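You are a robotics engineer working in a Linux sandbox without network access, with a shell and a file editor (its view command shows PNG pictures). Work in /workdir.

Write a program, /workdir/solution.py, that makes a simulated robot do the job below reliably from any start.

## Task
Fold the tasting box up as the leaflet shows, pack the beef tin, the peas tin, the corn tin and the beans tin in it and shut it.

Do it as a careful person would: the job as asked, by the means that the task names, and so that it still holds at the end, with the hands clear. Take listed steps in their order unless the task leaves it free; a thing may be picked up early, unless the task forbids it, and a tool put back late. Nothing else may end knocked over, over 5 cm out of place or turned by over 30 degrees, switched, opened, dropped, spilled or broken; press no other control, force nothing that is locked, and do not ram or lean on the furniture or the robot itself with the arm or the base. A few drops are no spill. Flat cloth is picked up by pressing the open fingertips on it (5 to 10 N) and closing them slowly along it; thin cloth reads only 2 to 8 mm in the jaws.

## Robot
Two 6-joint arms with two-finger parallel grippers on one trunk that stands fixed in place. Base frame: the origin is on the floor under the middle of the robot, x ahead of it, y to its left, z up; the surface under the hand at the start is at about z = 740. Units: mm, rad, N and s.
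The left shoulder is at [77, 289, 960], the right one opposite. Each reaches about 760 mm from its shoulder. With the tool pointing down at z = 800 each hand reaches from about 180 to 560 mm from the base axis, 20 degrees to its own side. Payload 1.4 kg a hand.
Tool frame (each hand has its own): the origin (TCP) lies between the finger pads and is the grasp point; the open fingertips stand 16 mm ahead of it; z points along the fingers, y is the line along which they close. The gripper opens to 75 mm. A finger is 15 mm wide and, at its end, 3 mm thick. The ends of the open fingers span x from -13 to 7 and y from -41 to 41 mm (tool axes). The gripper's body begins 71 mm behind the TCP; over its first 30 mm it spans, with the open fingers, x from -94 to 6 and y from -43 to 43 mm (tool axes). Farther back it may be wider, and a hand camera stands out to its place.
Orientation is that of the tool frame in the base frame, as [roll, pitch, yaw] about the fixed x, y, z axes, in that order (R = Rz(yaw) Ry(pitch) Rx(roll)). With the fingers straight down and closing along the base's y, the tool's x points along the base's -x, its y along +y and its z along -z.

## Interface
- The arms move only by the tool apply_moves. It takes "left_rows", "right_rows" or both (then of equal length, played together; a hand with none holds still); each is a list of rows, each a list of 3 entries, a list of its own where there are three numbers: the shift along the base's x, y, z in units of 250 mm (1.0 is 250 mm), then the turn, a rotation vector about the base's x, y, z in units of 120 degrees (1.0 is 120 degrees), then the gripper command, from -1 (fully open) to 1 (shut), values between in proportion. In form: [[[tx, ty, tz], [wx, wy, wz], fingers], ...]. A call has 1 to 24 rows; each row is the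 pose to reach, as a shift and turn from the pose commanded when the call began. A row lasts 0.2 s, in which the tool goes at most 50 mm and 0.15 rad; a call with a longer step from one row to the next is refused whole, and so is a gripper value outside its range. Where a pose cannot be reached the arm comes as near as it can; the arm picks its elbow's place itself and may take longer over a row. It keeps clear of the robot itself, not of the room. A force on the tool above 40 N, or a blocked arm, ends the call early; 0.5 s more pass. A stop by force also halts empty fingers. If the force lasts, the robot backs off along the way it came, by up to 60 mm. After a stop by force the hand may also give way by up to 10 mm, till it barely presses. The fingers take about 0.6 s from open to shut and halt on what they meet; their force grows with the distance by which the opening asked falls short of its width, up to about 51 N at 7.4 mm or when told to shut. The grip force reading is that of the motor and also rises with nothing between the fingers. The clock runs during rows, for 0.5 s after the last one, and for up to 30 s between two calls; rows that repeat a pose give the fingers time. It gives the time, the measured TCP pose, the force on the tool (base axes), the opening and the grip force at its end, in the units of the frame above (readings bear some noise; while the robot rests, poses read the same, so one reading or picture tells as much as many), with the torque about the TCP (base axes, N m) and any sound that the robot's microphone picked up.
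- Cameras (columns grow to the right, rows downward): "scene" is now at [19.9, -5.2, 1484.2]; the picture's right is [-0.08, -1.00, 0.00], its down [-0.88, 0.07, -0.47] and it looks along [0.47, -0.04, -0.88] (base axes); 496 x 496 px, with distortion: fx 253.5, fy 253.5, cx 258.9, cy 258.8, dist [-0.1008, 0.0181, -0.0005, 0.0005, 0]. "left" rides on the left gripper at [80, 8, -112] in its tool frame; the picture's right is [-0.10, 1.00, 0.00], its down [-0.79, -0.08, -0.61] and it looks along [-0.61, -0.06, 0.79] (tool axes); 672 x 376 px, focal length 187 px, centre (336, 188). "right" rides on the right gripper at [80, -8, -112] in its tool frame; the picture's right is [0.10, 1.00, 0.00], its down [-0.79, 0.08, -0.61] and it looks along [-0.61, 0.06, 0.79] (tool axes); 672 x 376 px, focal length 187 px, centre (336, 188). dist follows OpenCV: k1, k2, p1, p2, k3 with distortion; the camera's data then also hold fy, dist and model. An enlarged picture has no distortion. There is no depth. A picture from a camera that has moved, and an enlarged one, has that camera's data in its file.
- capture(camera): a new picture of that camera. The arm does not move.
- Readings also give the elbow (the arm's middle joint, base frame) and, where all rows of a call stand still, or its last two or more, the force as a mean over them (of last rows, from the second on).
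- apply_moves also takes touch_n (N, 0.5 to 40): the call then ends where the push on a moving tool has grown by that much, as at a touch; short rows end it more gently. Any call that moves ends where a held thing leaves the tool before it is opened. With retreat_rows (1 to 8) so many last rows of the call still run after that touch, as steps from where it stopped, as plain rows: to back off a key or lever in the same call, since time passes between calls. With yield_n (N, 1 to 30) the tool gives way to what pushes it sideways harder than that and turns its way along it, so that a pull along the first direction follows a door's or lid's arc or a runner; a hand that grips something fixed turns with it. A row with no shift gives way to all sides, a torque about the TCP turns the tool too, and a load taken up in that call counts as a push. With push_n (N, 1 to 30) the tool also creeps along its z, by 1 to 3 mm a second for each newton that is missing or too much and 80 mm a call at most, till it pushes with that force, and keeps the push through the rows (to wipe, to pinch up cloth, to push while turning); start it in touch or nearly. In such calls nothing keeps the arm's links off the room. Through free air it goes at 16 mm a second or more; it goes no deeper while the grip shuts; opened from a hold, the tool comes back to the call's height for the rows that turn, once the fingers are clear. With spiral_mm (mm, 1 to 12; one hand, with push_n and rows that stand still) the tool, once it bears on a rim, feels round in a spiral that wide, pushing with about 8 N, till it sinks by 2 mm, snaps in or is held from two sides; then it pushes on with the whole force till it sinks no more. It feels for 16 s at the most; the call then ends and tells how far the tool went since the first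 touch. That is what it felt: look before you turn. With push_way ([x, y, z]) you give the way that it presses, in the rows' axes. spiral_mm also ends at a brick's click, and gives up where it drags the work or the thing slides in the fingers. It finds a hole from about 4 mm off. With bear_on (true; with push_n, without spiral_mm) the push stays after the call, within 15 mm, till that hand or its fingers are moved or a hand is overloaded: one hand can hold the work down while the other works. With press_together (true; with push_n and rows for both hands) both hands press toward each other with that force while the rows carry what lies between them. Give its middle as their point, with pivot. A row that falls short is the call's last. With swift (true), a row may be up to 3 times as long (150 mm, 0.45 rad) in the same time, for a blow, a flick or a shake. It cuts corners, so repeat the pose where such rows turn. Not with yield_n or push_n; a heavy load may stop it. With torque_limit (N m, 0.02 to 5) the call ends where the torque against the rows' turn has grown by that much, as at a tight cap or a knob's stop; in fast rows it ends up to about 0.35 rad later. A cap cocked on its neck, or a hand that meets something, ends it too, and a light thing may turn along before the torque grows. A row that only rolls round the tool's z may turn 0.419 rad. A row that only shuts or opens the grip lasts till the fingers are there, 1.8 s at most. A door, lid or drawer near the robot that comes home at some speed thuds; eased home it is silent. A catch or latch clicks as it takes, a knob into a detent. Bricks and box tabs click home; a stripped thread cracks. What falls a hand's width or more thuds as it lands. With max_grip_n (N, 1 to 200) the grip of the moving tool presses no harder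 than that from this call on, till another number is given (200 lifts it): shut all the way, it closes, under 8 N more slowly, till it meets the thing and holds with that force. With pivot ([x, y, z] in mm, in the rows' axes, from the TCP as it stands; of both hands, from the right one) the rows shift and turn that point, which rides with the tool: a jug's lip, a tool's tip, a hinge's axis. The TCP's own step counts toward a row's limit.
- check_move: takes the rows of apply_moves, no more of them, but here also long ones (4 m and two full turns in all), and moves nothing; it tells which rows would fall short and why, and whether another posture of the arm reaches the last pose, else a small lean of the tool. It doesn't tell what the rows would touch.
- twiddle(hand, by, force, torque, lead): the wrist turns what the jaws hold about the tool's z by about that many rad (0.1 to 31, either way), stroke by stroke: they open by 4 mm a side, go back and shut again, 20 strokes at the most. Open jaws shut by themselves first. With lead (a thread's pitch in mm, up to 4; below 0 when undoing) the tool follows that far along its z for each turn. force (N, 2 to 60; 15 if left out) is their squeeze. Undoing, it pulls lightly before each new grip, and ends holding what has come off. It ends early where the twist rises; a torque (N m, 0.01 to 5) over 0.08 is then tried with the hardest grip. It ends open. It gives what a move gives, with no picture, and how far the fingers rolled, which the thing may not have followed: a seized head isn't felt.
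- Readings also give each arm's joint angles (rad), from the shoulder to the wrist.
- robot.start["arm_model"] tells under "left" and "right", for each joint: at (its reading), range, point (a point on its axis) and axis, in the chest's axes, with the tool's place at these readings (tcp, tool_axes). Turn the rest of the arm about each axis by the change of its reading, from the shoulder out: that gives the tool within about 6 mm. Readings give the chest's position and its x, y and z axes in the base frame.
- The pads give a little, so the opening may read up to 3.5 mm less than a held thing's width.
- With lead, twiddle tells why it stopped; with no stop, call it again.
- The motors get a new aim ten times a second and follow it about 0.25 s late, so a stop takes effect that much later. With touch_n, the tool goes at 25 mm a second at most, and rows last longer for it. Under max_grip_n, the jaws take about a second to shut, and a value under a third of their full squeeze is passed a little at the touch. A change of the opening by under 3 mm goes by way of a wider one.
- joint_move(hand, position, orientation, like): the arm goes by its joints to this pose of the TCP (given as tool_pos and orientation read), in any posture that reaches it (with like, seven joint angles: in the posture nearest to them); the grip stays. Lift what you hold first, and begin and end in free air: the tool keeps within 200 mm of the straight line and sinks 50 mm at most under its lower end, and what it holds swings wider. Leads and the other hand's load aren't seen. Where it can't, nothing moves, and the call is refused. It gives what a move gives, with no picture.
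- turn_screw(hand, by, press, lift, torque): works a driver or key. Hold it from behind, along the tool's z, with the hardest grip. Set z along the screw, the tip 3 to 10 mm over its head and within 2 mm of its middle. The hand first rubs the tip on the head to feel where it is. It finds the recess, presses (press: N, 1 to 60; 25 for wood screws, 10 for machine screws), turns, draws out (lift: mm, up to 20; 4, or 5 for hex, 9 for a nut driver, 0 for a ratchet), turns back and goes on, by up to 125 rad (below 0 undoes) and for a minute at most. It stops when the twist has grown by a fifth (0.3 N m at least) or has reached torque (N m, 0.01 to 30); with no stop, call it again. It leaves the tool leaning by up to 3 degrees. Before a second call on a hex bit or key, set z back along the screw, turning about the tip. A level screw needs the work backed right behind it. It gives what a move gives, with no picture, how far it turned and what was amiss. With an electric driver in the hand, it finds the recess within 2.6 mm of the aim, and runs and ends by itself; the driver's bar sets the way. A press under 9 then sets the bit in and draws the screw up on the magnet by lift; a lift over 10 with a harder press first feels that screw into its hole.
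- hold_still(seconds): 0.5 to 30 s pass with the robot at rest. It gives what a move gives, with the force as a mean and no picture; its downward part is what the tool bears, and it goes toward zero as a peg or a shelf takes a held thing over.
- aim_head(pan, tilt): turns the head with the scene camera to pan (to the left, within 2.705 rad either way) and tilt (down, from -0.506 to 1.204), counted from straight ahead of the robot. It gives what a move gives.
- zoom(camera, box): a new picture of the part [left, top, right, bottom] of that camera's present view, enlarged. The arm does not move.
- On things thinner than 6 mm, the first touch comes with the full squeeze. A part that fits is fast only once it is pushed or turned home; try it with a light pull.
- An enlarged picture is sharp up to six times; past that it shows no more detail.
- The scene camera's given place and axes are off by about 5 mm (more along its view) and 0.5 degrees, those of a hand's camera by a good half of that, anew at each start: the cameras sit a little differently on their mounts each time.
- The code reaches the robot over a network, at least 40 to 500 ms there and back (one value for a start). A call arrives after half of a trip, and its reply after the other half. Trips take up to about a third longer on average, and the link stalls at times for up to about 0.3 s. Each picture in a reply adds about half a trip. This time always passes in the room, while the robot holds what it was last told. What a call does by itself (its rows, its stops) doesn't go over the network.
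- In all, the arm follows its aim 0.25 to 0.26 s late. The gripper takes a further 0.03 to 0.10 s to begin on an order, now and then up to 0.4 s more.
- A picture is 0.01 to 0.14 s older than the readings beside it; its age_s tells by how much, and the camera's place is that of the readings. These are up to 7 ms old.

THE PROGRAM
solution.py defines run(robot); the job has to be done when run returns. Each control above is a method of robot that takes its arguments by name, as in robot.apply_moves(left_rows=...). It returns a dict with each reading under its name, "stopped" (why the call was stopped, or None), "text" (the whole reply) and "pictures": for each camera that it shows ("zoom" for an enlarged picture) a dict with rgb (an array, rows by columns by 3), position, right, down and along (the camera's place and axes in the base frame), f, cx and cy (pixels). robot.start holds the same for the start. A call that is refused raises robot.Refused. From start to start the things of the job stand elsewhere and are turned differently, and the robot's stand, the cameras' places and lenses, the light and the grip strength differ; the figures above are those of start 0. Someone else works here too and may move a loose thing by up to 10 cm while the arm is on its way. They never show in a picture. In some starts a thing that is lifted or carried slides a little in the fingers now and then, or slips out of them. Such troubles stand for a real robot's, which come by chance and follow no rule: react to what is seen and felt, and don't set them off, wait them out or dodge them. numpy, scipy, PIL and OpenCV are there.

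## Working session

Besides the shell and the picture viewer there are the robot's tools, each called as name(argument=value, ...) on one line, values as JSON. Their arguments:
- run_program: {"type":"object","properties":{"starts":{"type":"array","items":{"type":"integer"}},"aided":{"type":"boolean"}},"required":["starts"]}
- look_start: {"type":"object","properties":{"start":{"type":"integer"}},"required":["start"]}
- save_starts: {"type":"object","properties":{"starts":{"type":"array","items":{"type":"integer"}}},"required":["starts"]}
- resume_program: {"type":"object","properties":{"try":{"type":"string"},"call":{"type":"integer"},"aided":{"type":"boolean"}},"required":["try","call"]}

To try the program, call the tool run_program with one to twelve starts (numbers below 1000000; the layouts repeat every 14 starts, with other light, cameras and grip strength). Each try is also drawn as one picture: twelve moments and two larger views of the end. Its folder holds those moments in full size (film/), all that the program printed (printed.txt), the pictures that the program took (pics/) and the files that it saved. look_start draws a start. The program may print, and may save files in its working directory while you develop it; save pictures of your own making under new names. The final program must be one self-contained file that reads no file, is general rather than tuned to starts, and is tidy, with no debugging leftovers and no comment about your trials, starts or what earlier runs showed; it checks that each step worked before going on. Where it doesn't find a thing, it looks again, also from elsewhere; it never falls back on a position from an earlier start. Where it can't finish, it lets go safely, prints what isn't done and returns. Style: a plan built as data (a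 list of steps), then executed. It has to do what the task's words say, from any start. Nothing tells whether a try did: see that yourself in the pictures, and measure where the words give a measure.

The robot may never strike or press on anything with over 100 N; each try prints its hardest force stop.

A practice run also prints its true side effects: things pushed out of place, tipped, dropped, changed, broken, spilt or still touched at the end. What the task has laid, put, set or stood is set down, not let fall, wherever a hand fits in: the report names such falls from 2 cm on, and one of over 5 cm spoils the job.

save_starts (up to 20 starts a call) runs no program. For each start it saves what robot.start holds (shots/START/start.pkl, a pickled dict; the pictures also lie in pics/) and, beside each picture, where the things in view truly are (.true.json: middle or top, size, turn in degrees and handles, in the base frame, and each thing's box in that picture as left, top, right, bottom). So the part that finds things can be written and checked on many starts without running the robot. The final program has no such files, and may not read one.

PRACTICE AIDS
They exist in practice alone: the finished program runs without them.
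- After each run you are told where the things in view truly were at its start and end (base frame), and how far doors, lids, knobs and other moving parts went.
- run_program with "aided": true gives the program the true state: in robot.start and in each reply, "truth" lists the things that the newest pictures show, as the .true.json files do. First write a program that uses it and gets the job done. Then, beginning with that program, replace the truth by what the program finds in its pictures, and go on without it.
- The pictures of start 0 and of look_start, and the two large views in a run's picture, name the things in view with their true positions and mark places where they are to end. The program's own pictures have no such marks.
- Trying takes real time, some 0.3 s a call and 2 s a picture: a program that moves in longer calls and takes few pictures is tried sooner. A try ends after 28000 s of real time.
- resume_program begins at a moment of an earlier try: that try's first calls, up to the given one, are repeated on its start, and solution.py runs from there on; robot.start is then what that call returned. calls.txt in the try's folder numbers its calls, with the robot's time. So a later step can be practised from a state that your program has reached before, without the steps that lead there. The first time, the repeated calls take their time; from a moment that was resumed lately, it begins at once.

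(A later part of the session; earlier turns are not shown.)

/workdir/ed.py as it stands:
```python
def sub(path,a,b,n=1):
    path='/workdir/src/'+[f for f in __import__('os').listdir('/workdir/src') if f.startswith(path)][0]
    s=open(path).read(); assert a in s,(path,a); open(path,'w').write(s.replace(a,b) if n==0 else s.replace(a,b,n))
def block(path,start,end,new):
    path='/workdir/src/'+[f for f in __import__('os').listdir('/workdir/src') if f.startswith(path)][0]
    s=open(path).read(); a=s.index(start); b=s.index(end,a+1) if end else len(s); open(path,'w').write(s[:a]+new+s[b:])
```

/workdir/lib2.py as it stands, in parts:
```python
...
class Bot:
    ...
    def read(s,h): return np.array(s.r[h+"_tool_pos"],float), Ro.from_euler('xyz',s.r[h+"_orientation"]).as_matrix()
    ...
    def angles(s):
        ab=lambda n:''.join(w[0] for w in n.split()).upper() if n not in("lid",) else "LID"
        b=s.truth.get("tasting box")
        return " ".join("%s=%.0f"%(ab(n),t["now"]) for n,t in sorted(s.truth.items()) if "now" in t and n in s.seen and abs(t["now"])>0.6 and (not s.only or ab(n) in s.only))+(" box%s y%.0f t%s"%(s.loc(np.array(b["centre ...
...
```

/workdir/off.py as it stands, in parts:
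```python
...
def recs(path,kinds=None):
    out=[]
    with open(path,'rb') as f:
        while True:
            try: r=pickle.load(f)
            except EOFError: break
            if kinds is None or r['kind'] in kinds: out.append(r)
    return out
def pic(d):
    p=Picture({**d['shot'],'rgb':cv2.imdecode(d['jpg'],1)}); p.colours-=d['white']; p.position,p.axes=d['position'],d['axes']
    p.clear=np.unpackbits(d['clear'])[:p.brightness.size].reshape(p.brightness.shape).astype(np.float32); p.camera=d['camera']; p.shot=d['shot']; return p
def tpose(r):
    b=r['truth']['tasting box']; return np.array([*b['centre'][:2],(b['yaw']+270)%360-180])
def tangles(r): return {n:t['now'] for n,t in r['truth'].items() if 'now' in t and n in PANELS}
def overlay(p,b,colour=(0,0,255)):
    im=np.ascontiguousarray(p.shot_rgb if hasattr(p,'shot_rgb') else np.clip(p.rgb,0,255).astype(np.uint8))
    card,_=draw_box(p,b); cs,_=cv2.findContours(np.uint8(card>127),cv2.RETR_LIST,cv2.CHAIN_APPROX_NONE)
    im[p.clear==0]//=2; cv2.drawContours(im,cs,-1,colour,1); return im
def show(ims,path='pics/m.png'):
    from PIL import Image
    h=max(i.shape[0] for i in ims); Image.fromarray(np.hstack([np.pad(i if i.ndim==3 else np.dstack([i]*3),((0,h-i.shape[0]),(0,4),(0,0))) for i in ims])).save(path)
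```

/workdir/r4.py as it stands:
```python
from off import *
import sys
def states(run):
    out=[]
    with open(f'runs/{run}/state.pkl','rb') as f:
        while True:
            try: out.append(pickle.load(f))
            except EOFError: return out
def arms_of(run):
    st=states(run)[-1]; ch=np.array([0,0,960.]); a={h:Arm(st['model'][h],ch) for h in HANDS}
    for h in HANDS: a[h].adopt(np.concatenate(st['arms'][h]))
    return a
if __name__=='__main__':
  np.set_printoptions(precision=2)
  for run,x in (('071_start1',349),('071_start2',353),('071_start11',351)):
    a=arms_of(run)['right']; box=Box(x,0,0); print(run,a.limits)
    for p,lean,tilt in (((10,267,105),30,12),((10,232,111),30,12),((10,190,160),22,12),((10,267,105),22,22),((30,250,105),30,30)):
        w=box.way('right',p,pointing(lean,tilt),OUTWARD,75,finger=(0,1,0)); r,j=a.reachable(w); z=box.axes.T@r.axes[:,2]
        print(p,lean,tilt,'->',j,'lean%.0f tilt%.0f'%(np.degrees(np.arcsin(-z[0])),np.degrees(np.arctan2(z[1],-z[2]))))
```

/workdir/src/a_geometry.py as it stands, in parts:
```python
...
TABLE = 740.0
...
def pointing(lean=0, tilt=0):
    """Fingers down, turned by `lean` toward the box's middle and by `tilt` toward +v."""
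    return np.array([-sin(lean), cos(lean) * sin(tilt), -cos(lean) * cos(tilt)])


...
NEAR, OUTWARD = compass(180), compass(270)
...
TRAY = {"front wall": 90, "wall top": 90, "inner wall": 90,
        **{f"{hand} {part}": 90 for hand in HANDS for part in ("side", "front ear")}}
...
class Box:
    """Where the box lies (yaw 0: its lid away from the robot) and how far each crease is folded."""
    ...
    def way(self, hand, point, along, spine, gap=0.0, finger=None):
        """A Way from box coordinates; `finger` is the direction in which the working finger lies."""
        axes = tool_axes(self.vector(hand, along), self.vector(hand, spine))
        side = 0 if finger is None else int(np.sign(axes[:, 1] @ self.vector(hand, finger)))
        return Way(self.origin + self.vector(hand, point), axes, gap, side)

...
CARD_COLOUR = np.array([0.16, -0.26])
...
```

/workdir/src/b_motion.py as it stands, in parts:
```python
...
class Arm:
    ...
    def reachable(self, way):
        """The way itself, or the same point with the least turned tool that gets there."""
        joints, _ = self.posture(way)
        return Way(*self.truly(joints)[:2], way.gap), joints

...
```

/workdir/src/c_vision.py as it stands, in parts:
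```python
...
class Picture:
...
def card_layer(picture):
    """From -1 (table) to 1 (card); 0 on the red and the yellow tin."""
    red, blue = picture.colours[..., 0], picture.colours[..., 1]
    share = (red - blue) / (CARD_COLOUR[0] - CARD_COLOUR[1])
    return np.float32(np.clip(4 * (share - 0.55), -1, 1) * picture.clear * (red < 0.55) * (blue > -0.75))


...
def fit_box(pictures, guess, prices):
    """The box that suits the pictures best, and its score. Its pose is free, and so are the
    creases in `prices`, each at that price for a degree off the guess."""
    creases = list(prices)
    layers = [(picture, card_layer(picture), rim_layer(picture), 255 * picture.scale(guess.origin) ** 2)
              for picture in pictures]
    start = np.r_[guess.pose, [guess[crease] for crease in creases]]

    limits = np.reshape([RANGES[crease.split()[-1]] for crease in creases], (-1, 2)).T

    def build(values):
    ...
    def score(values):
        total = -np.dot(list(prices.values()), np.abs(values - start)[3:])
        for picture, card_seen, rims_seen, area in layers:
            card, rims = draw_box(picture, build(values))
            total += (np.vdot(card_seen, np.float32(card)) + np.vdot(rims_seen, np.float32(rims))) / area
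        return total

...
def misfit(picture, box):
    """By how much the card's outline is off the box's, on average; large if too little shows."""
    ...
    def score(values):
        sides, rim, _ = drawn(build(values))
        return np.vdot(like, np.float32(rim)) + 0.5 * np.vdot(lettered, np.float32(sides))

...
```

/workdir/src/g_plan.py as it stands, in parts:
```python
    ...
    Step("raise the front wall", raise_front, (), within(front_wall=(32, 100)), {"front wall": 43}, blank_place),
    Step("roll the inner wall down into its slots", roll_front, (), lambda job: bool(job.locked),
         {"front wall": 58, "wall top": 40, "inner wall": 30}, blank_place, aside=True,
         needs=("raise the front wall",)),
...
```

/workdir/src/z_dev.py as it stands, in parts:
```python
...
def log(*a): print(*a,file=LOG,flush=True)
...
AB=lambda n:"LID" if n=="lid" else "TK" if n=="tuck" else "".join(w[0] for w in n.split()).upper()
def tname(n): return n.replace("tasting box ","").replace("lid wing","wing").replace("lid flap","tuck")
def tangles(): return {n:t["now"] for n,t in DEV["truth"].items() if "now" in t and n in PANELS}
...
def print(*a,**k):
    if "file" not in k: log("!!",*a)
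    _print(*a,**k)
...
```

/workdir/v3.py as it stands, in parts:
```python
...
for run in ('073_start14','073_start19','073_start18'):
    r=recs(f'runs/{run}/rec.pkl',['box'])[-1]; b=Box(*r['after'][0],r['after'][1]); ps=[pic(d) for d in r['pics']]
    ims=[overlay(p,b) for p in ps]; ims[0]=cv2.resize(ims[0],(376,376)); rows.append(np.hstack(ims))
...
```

```bash
cd /workdir; cat ed.py; nproc; cat > v4.py <<'E'
# offline replay of see_box on recorded pictures
from off import *
import sys,multiprocessing as mp
cv2.setNumThreads(1)
AB=lambda n:"LID" if n=="lid" else "TK" if n=="tuck" else "".join(w[0] for w in n.split()).upper()
def replay(r,locked,shape=None,use_side=False):
    pictures=[pic(d) for d in r['pics']][:2 if use_side else 1]; box=Box(*r['before'][0],r['before'][1])
    shape={c:a for c,a in (shape or r['shape'] or {}).items() if c not in locked}
    shapes=[box.angles]+[{**box.angles,**shape}]*bool(shape); moved=dict.fromkeys(shape,0.5)
    bent={c:5 for c,a in box.angles.items() if a and c not in locked}
    for prices in (moved,{**bent,**moved}):
        b,_=max((fit_box(pictures,Box(*box.pose,a),prices) for a in shapes),key=lambda f:f[1])
        if (m:=misfit(pictures[0],b))<2: break
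    return b,m,shape
def gauge(rs): return np.median([r['after'][0]-tpose(r) for r in rs[-14:] if not r['fail']],axis=0)
def line(r,b,m,shape,g):
    a=tangles(r); return '[%d] d%s was%s mis%.1f '%(r['n'],b.pose-tpose(r)-g,r['after'][0]-tpose(r)-g,m)+' '.join('%s=%.0f(%.0f)/%.0f'%(AB(c),b[c],r['after'][1][c],a.get(c,-99)) for c in shape)
def shut(run):
    rs=recs(f'runs/{run}/rec.pkl',['box']); n0=[int(l.split('call ')[1].split(',')[0]) for l in open(f'runs/{run}/log.txt') if l.startswith('=== shut')]
    if not n0: return ''
    g=gauge([r for r in rs if r['n']<=n0[0]]); out=['-- '+run]
    for r in [r for r in rs if r['n']>n0[0]][:8]: out.append(line(r,*replay(r,TRAY),g))
    return '\n'.join(out)
if __name__=='__main__':
    with mp.Pool(4) as p:
        for o in p.imap(shut,['073_start%d'%s for s in map(int,sys.argv[1:])]): print(o,flush=True)
E
python3 - <<'E'
from ed import *
block('c','def card_layer','def rim_layer','''def card_layer(picture):
    """From -1 (table) to 1 (card); 0 on the tins, labels and all."""
    red, blue = picture.colours[..., 0], picture.colours[..., 1]
    share = (red - blue) / (CARD_COLOUR[0] - CARD_COLOUR[1])
    coloured = np.uint8((red > 0.55) | (red < -0.2) | (blue < -0.75))
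    label = np.ones((int(36 * picture.focal[0] / (picture.position[2] - TABLE)),) * 2)
    tins = cv2.morphologyEx(cv2.erode(coloured * (picture.brightness > 60), np.ones((3, 3))), cv2.MORPH_CLOSE, label)
    return np.float32(np.clip(4 * (share - 0.55), -1, 1) * picture.clear * (coloured | tins == 0))


''')
E
grep -n -A12 "^def card_layer" src/c_vision.py; time python3 v4.py 17 22 23 14
```

```text
def sub(path,a,b,n=1):
    path='/workdir/src/'+[f for f in __import__('os').listdir('/workdir/src') if f.startswith(path)][0]
    s=open(path).read(); assert a in s,(path,a); open(path,'w').write(s.replace(a,b) if n==0 else s.replace(a,b,n))
def block(path,start,end,new):
    path='/workdir/src/'+[f for f in __import__('os').listdir('/workdir/src') if f.startswith(path)][0]
    s=open(path).read(); a=s.index(start); b=s.index(end,a+1) if end else len(s); open(path,'w').write(s[:a]+new+s[b:])
2
135:def card_layer(picture):
136-    """From -1 (table) to 1 (card); 0 on the tins, labels and all."""
137-    red, blue = picture.colours[..., 0], picture.colours[..., 1]
138-    share = (red - blue) / (CARD_COLOUR[0] - CARD_COLOUR[1])
139-    coloured = np.uint8((red > 0.55) | (red < -0.2) | (blue < -0.75))
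140-    label = np.ones((int(36 * picture.focal[0] / (picture.position[2] - TABLE)),) * 2)
141-    tins = cv2.morphologyEx(cv2.erode(coloured * (picture.brightness > 60), np.ones((3, 3))), cv2.MORPH_CLOSE, label)
142-    return np.float32(np.clip(4 * (share - 0.55), -1, 1) * picture.clear * (coloured | tins == 0))
143-
144-
145-def rim_layer(picture):
146-    """High where the dark flutes show in a cut edge."""
147-    around = cv2.medianBlur(picture.brightness.astype(np.uint8), 15).astype(np.float32) + 5
-- 073_start17
[1200] d[ 0.  -0.2  0. ] was[ 0.  -0.2  0. ] mis0.7 BW=7(7)/29 LID=32(32)/-1
[1210] d[-0.2 -0.2 -0.2] was[-1.2  0.2  0. ] mis0.2 BW=10(25)/29 LID=24(6)/-1 TK=56(65)/65
[1231] d[-0.2 -0.2  0. ] was[-0.2 -0.2  0. ] mis0.3 BW=89(89)/90 LID=16(16)/13
[1238] d[-1.2 -0.2  0. ] was[-1.2 -0.2  0. ] mis0.2 BW=34(34)/38 LID=16(16)/16
[1248] d[-0.5  0.  -0.1] was[-1.   0.   0.1] mis0.2 BW=32(37)/38 LID=7(1)/1 TK=66(72)/107
[1269] d[0.  0.  0.1] was[0.  0.  0.1] mis0.3 BW=87(87)/90 LID=18(18)/12
[1289] d[89.8 -7.2 -1.2] was[57.  -4.  -0.8] mis1.5 BW=82(93)/44 LID=23(-5)/28 TK=72(94)/64
-- 073_start22
[1177] d[0.2 0.  0.4] was[0.2 0.  0.4] mis0.4 BW=82(82)/90 LID=21(21)/11
[1197] d[89.2  5.5 -0.2] was[50.8  4.2 -0.9] mis1.6 BW=82(83)/42 LID=21(4)/28 TK=69(96)/66
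[1241] d[47.5 10.2 -1.2] was[ 50.8 157.2  -8.9] mis4.2 BW=88(83)/42 LID=-1(4)/28 TK=35(96)/66
[1460] d[-194.2  244.2  -24.9] was[ 17.8 244.2 -24.9] mis16.0 BW=83(83)/42 LID=4(4)/28 TK=96(96)/66
-- 073_start23
[1376] d[-1.8 -0.5  0. ] was[-1.8 -0.5  0. ] mis0.3 BW=92(92)/90 LID=10(10)/13
[1383] d[ 0.  -0.5  0.1] was[ 0.  -0.5  0.1] mis0.3 BW=21(21)/40 LID=37(37)/32
[1393] d[11.  -0.8 -0.3] was[-2.  -0.2 -0.2] mis0.4 BW=27(30)/40 LID=32(22)/10 TK=57(56)/116
[1412] d[-33.    0.2   0.4] was[-33.    0.2   0.4] mis0.3 BW=63(63)/88 LID=41(41)/22
[1419] d[-0.2 -0.2  0. ] was[-0.2 -0.2  0. ] mis0.1 BW=29(29)/41 LID=30(30)/24
[1429] d[ 5.5 -0.5 -0.1] was[-2.  0.  0.] mis0.3 BW=30(34)/41 LID=28(18)/10 TK=56(63)/70
[1446] d[-0.8  0.   0.4] was[-0.8  0.   0.4] mis0.3 BW=90(90)/89 LID=20(20)/22
[1453] d[-2.  -0.5  0. ] was[-2.  -0.5  0. ] mis0.2 BW=90(90)/90 LID=58(58)/57
-- 073_start14
[1161] d[ 0.9  0.  -0.2] was[ 0.9  0.  -0.2] mis0.6 BW=7(7)/32 LID=39(39)/-0
[1171] d[ 0.9  0.  -0.3] was[ 0.6  0.5 -0.3] mis0.2 BW=20(36)/32 LID=17(-7)/-0 TK=62(81)/67
[1192] d[0.1 0.2 0.1] was[0.1 0.2 0.1] mis0.2 BW=89(89)/90 LID=21(21)/18
[1199] d[ 0.4  0.  -0.1] was[ 0.4  0.  -0.1] mis0.9 BW=96(96)/90 LID=54(54)/59
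[1210] d[ 0.1 -0.8 -0.4] was[ 0.1 -0.8 -0.4] mis0.6 
[1241] d[-0.9 -0.8 -0.4] was[-0.9 -0.8 -0.4] mis16.0 LID=54(54)/86
[1253] d[ 0.6 -0.2 -0.1] was[ 0.6 -0.2  0. ] mis0.2 BW=89(90)/86 LID=91(93)/83 TK=88(88)/92
real	0m47.134s
user	1m24.750s
sys	0m3.259s
```

```bash
cd /workdir; cat > v3.py <<'E'
from v4 import *
ims=[]
for run,n in (('073_start17',1289),('073_start22',1197),('073_start23',1412)):
    r=[r for r in recs(f'runs/{run}/rec.pkl',['box']) if r['n']==n][0]; b,m,_=replay(r,TRAY); p=pic(r['pics'][0])
    ims.append(np.vstack([cv2.resize(overlay(p,b),(380,380)),cv2.resize(np.dstack([np.uint8(127+127*card_layer(p))]*3),(380,380))]))
show(ims)
E
python3 v3.py
```

```text
(no output)
```

View /workdir/pics/m.png

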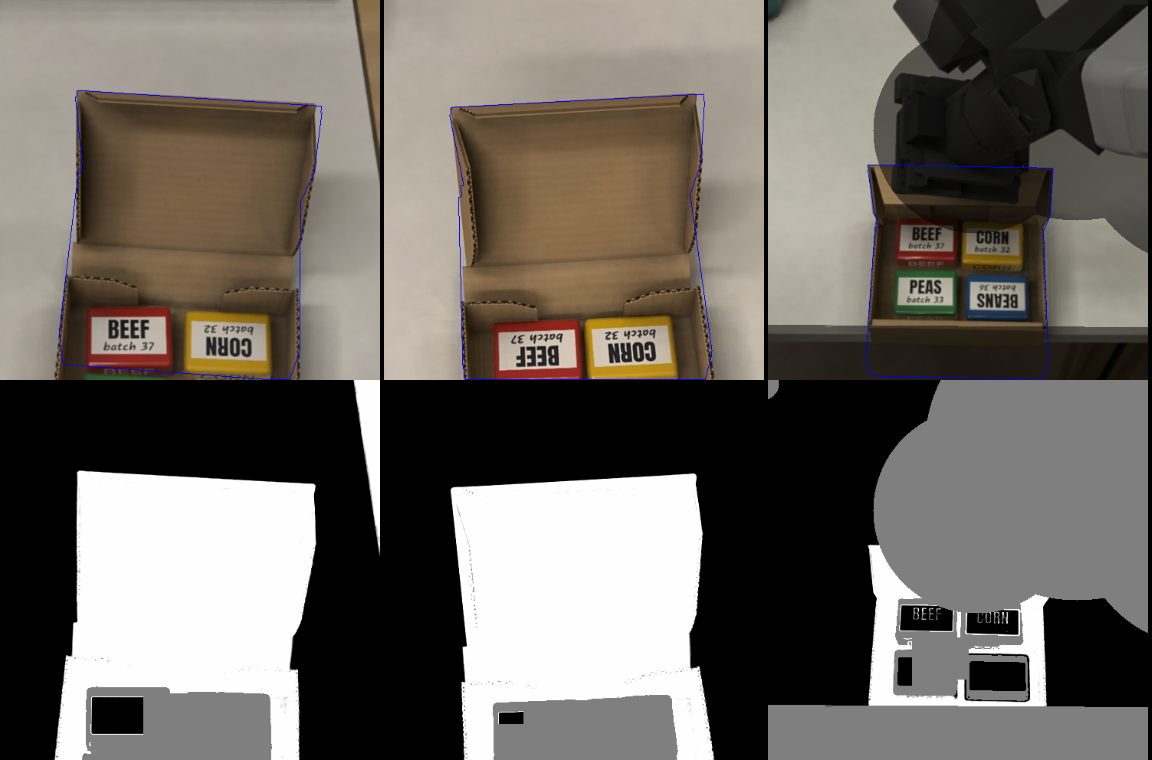

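```bash
cd /workdir; python3 - <<'E'
from ed import *
block('c','def card_layer','def rim_layer','''def card_layer(picture):
    """From -1 (table) to 1 (card); 0 on the tins, labels and all."""
    red, blue = picture.colours[..., 0], picture.colours[..., 1]
    share = (red - blue) / (CARD_COLOUR[0] - CARD_COLOUR[1])
    coloured = np.uint8((red > 0.55) | (red < -0.2) | (blue < -0.75)) * np.uint8(picture.clear)
    label = np.ones((int(42 * picture.focal[0] / (picture.position[2] - TABLE)),) * 2)
    tins = cv2.morphologyEx(cv2.medianBlur(coloured, 5), cv2.MORPH_CLOSE, label) & (np.abs(share) < 0.55)
    return np.float32(np.clip(4 * (share - 0.55), -1, 1) * picture.clear * (coloured | tins == 0))


''')
sub('c','''    """The box that suits the pictures best, and its score. Its pose is free, and so are the
    creases in `prices`, each at that price for a degree off the guess."""''','''    """The box that suits the pictures best, and its score. Its pose is all but free, and so are
    the creases in `prices`, each at that price for a degree off the guess."""''')
sub('c','total = -np.dot(list(prices.values()), np.abs(values - start)[3:])','total = -np.dot([10, 10, 10, *prices.values()], np.abs(values - start))')
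E
cat > v5.py <<'E'
from v4 import *
def roll(s):
    run='073_start%d'%s; L=open(f'runs/{run}/log.txt').read().split('\n'); i=[k for k,l in enumerate(L) if 'roll_front:1299' in l][0]; n=int(L[i+1][1:].split(']')[0])
    rs=recs(f'runs/{run}/rec.pkl',['box']); g=gauge([r for r in rs if r['n']<n-30]); r=[r for r in rs if r['n']==n][0]
    return '%d '%s+line(r,*replay(r,{}),g)+'\n   '+line(r,*replay(r,{},{"wall top":88,"inner wall":60}),g)
with mp.Pool(2) as p:
    for o in p.imap(roll,[14,15,17,18,19,20,21,22,23,24,26,27]): print(o,flush=True)
E
python3 v5.py; python3 v4.py 23
```

```text
14 [623] d[-1.5 -1.2  0.2] was[-1.5 -1.5  0.2] mis0.7 
   [623] d[-1.5 -1.2  0.2] was[-1.5 -1.5  0.2] mis0.7 WT=90(90)/97 IW=90(90)/52
15 [690] d[ 7.  -0.2 -0.3] was[ 7.8 -0.2 -0.1] mis1.5 
   [690] d[ 7.  -0.2 -0.3] was[ 7.8 -0.2 -0.1] mis1.5 WT=88(90)/81 IW=60(90)/69
17 [627] d[-1.8 -0.1  0.1] was[-1.2 -0.1  0.1] mis0.8 
   [627] d[-1.8 -0.1  0.1] was[-1.2 -0.1  0.1] mis0.8 WT=90(90)/73 IW=90(90)/75
18 [651] d[-1.1 -1.8  1. ] was[-1.1 -1.8  1. ] mis0.6 
   [651] d[-1.1 -1.8  1. ] was[-1.1 -1.8  1. ] mis0.6 WT=88(90)/98 IW=60(90)/47
19 [645] d[ 1.2 -1.5 -0.1] was[ 1.2 -1.5 -0.1] mis0.1 
   [645] d[ 1.2 -1.5 -0.1] was[ 1.2 -1.5 -0.1] mis0.1 WT=90(90)/96 IW=90(90)/49
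20 [820] d[ 0.  -1.1 -0.1] was[ 0.  -1.4 -0.1] mis0.7 
   [820] d[ 0.  -1.1 -0.1] was[ 0.  -1.4 -0.1] mis0.7 WT=90(90)/98 IW=90(90)/48
21 [649] d[-0.5 -1.  -0. ] was[-0.5 -1.  -0. ] mis0.8 
   [649] d[-0.5 -1.  -0. ] was[-0.5 -1.  -0. ] mis0.8 WT=90(90)/98 IW=90(90)/46
22 [657] d[-1.2 -1.4  0.1] was[-1.2 -1.4  0.1] mis0.7 
   [657] d[-1.2 -1.4  0.1] was[-1.2 -1.4  0.1] mis0.7 WT=88(90)/81 IW=60(90)/64
23 [632] d[0.5 0.8 0. ] was[0.8 0.8 0.1] mis0.6 
   [632] d[0.5 0.8 0. ] was[0.8 0.8 0.1] mis0.6 WT=90(90)/83 IW=90(90)/63
24 [642] d[-0.4  0.5 -0.1] was[-1.4  0.2 -0.2] mis0.7 
   [642] d[-0.4  0.5 -0.1] was[-1.4  0.2 -0.2] mis0.7 WT=90(90)/73 IW=90(90)/75
26 [775] d[-1.  -0.6 -0. ] was[-0.8 -0.6 -0. ] mis0.6 
   [775] d[-1.  -0.6 -0. ] was[-0.8 -0.6 -0. ] mis0.6 WT=90(90)/88 IW=90(90)/67
27 [625] d[-2.1 -0.8  0.1] was[-1.9 -0.8  0.1] mis0.9 
   [625] d[-2.1 -0.8  0.1] was[-1.9 -0.8  0.1] mis0.9 WT=90(90)/86 IW=90(90)/61
-- 073_start23
[1376] d[ 1.2 -0.5  0. ] was[-1.8 -0.5  0. ] mis0.3 BW=92(92)/90 LID=11(10)/13
[1383] d[-0.8 -0.5  0. ] was[ 0.  -0.5  0.1] mis0.2 BW=30(21)/40 LID=21(37)/32
[1393] d[ 9.2 -0.8 -0.3] was[-2.  -0.2 -0.2] mis0.4 BW=29(30)/40 LID=30(22)/10 TK=57(56)/116
[1412] d[-2.  -0.2  0. ] was[-33.    0.2   0.4] mis0.3 BW=88(63)/88 LID=21(41)/22
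[1419] d[-0.2 -0.2  0. ] was[-0.2 -0.2  0. ] mis0.1 BW=30(29)/41 LID=28(30)/24
[1429] d[ 6.8 -0.5 -0.1] was[-2.  0.  0.] mis0.3 BW=28(34)/41 LID=30(18)/10 TK=57(63)/70
[1446] d[-2.   0.   0.3] was[-0.8  0.   0.4] mis0.3 BW=88(90)/89 LID=22(20)/22
[1453] d[-1.2 -0.5  0.2] was[-2.  -0.5  0. ] mis0.2 BW=90(90)/90 LID=58(58)/57
```

```bash
cd /workdir; cat > v3.py <<'E'
from v4 import *
ims=[]
for run,n in (('073_start15',654),('073_start15',690)):
    r=[r for r in recs(f'runs/{run}/rec.pkl',['box']) if r['n']==n][0]; b,m,_=replay(r,{}); p=pic(r['pics'][0]); print(tangles(r),r['truth']['tasting box'])
    ims.append(overlay(p,b))
show(ims)
E
python3 v3.py
```

```text
{'right front ear': 72.5, 'right side': 75.9, 'right back ear': 93.6, 'left front ear': 69.7, 'left side': 70.9, 'front wall': 43.3, 'wall top': 1.4, 'inner wall': 1.4, 'left back ear': 85.9, 'left wing': 0.2, 'back wall': 2.1, 'lid': -0.3, 'tuck': 0.0, 'right wing': 1.3} {'name': 'tasting box', 'centre': [429.0, 5.0, 741.0], 'size': [173.0, 148.0, 3.0], 'yaw': -96.0, 'tilt': 0, 'foot_top_z': [740.0, 743.0]}
{'right front ear': 89.4, 'right side': 88.4, 'right back ear': 93.6, 'left front ear': 89.4, 'left side': 88.4, 'front wall': 88.0, 'wall top': 81.3, 'inner wall': 69.1, 'left back ear': 85.9, 'left wing': 0.2, 'back wall': 2.2, 'lid': -0.3, 'tuck': 0.0, 'right wing': 1.3} {'name': 'tasting box', 'centre': [430.0, 2.0, 741.0], 'size': [173.0, 148.0, 3.0], 'yaw': -95.0, 'tilt': 0, 'foot_top_z': [740.0, 743.0]}
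```

View /workdir/pics/m.png

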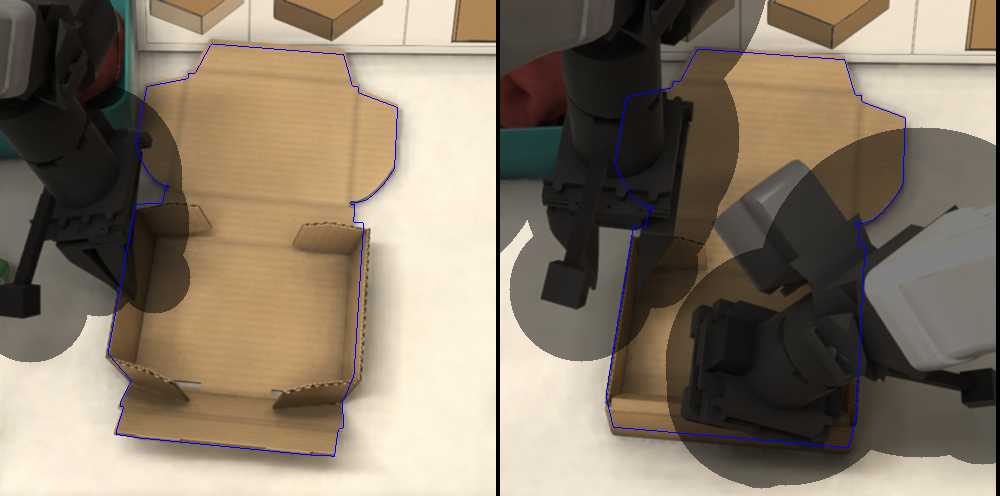

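```bash
cd /workdir; cat > v5.py <<'E'
from v4 import *
def roll(s):
    run='073_start%d'%s; L=open(f'runs/{run}/log.txt').read().split('\n'); i=[k for k,l in enumerate(L) if 'roll_front:1299' in l][0]; n=int(L[i+1][1:].split(']')[0])
    rs=recs(f'runs/{run}/rec.pkl',['box']); g=gauge([r for r in rs if r['n']<n-30]); k=[r['n'] for r in rs].index(n); r=rs[k]; q=rs[k-1]
    return '%d '%s+line(r,*replay(r,{},{"back wall":1}),g)+'   |'+line(q,*replay(q,{},{"back wall":1,"front wall":43}),g)
with mp.Pool(2) as p:
    for o in p.imap(roll,[14,15,17,18,19,20,21,22,23,24,26,27]): print(o,flush=True)
E
python3 v5.py
```

```text
14 [623] d[-1.5 -1.2  0.2] was[-1.5 -1.5  0.2] mis0.7 BW=0(0)/0   |[587] d[ 0.  -0.8  0.3] was[ 0.  -1.   0.4] mis0.9 BW=0(0)/0 FW=45(45)/43
15 [690] d[ 1.5  0.2 -0.2] was[ 7.8 -0.2 -0.1] mis0.1 BW=2(0)/2   |[654] d[0.2 0.  0.2] was[ 3.5 -0.5  0.1] mis0.9 BW=2(0)/2 FW=45(43)/43
17 [627] d[-1.8 -0.1  0.1] was[-1.2 -0.1  0.1] mis0.8 BW=0(0)/0   |[585] d[-1.  -0.6  0.5] was[-1.  -0.6  0.5] mis1.0 BW=0(0)/0 FW=45(45)/41
18 [651] d[-1.1 -1.8  1. ] was[-1.1 -1.8  1. ] mis0.6 BW=0(0)/0   |[613] d[-0.1 -0.2  0. ] was[-0.1 -0.2  0. ] mis1.2 BW=0(0)/0 FW=44(44)/42
19 [645] d[ 0.8 -1.2 -0.2] was[ 1.2 -1.5 -0.1] mis0.1 BW=0(0)/1   |[607] d[-0.2 -0.5 -0.2] was[ 2.5 -0.8 -0.4] mis1.2 BW=2(0)/2 FW=44(43)/43
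20 [820] d[ 0.  -1.1 -0.1] was[ 0.  -1.4 -0.1] mis0.7 BW=0(0)/1   |[782] d[0.  0.6 0.1] was[0.  0.6 0.1] mis1.5 BW=0(0)/1 FW=43(43)/41
21 [649] d[-0.5 -1.  -0. ] was[-0.5 -1.  -0. ] mis0.8 BW=0(0)/0   |[613] d[-0.2  0.   0.6] was[-0.2  0.   0.6] mis1.4 BW=0(0)/0 FW=47(47)/44
22 [657] d[-1.2 -1.4  0.1] was[-1.2 -1.4  0.1] mis0.7 BW=0(0)/0   |[621] d[-0.8 -0.4  0.4] was[-0.8 -0.4  0.4] mis1.1 BW=0(0)/0 FW=46(46)/43
23 [632] d[0.5 0.8 0. ] was[0.8 0.8 0.1] mis0.6 BW=0(0)/-0   |[594] d[0.  0.  0.5] was[0.  0.  0.5] mis1.4 BW=0(0)/0 FW=44(44)/40
24 [642] d[-0.4  0.5 -0.1] was[-1.4  0.2 -0.2] mis0.7 BW=0(0)/0   |[604] d[-0.4  1.  -0.1] was[-0.4  1.  -0.1] mis0.6 BW=0(0)/0 FW=34(34)/31
26 [775] d[-1.  -0.6 -0. ] was[-0.8 -0.6 -0. ] mis0.6 BW=0(0)/0   |[731] d[ 0.  -0.6  0.2] was[ 0.  -0.6  0.2] mis1.1 BW=0(0)/0 FW=43(43)/41
27 [625] d[-2.1 -0.8  0.1] was[-1.9 -0.8  0.1] mis0.9 BW=0(0)/0   |[589] d[-0.9 -0.2 -0.1] was[-0.9 -0.2 -0.1] mis1.2 BW=0(0)/0 FW=43(43)/40
```

```bash
cd /workdir; cat > r5.py <<'E'
from r4 import *
np.set_printoptions(precision=2)
a=arms_of('073_start14')['right']
for x,y in ((324,0),(340,20),(361,0),(377,20)):
  box=Box(x,y,0); print(x,y)
  for p,lean,tilt in (((10,262,73),28,8),((10,262,73),32,12),((10,262,73),38,12),((10,262,73),44,12),((30,287,90),32,16),((10,200,115),32,12),((10,200,115),26,12),((10,150,145),24,12)):
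    w=box.way('right',p,pointing(lean,tilt),OUTWARD,75,finger=(0,1,0)); r,j=a.reachable(w); z=box.axes.T@r.axes[:,2]; yy=box.axes.T@r.axes[:,1]; yy*=np.sign(yy[1])
    print('  ',p,lean,tilt,'-> elbow %.2f lean%.0f tilt%.0f closing slope %.0f skew %.0f'%(j[2],np.degrees(np.arcsin(-z[0])),np.degrees(np.arctan2(z[1],-z[2])),np.degrees(np.arctan2(yy[2],yy[1])),np.degrees(np.arcsin(yy[0]))))
E
python3 r5.py
```

```text
324 0
   (10, 262, 73) 28 8 -> elbow 0.71 lean28 tilt8 closing slope 8 skew 0
   (10, 262, 73) 32 12 -> elbow 1.00 lean32 tilt12 closing slope 12 skew 0
   (10, 262, 73) 38 12 -> elbow 1.11 lean38 tilt12 closing slope 12 skew 0
   (10, 262, 73) 44 12 -> elbow 1.19 lean44 tilt12 closing slope 12 skew 0
   (30, 287, 90) 32 16 -> elbow 0.97 lean32 tilt16 closing slope 16 skew 0
   (10, 200, 115) 32 12 -> elbow 1.39 lean32 tilt12 closing slope 12 skew 0
   (10, 200, 115) 26 12 -> elbow 1.29 lean26 tilt12 closing slope 12 skew 0
   (10, 150, 145) 24 12 -> elbow 1.47 lean24 tilt12 closing slope 12 skew 0
340 20
   (10, 262, 73) 28 8 -> elbow 0.60 lean30 tilt12 closing slope 11 skew 1
   (10, 262, 73) 32 12 -> elbow 0.72 lean32 tilt12 closing slope 12 skew 0
   (10, 262, 73) 38 12 -> elbow 0.87 lean38 tilt12 closing slope 12 skew 0
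   (10, 262, 73) 44 12 -> elbow 0.98 lean44 tilt12 closing slope 12 skew 0
   (30, 287, 90) 32 16 -> elbow 0.67 lean32 tilt16 closing slope 16 skew 0
   (10, 200, 115) 32 12 -> elbow 1.22 lean32 tilt12 closing slope 12 skew 0
   (10, 200, 115) 26 12 -> elbow 1.10 lean26 tilt12 closing slope 12 skew 0
   (10, 150, 145) 24 12 -> elbow 1.31 lean24 tilt12 closing slope 12 skew 0
361 0
   (10, 262, 73) 28 8 -> elbow 0.60 lean31 tilt14 closing slope 13 skew 2
   (10, 262, 73) 32 12 -> elbow 0.60 lean32 tilt13 closing slope 13 skew 0
   (10, 262, 73) 38 12 -> elbow 0.69 lean38 tilt12 closing slope 12 skew 0
   (10, 262, 73) 44 12 -> elbow 0.82 lean44 tilt12 closing slope 12 skew 0
   (30, 287, 90) 32 16 -> elbow 0.60 lean33 tilt18 closing slope 18 skew 1
   (10, 200, 115) 32 12 -> elbow 1.13 lean32 tilt12 closing slope 12 skew 0
   (10, 200, 115) 26 12 -> elbow 1.01 lean26 tilt12 closing slope 12 skew 0
   (10, 150, 145) 24 12 -> elbow 1.26 lean24 tilt12 closing slope 12 skew 0
377 20
   (10, 262, 73) 28 8 -> elbow 0.60 lean33 tilt20 closing slope 18 skew 3
   (10, 262, 73) 32 12 -> elbow 0.60 lean34 tilt19 closing slope 17 skew 2
   (10, 262, 73) 38 12 -> elbow 0.60 lean39 tilt17 closing slope 15 skew 2
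   (10, 262, 73) 44 12 -> elbow 0.60 lean45 tilt14 closing slope 13 skew 1
   (30, 287, 90) 32 16 -> elbow 0.60 lean34 tilt24 closing slope 22 skew 2
   (10, 200, 115) 32 12 -> elbow 0.90 lean32 tilt12 closing slope 12 skew 0
   (10, 200, 115) 26 12 -> elbow 0.73 lean26 tilt12 closing slope 12 skew 0
   (10, 150, 145) 24 12 -> elbow 1.06 lean24 tilt12 closing slope 12 skew 0
```

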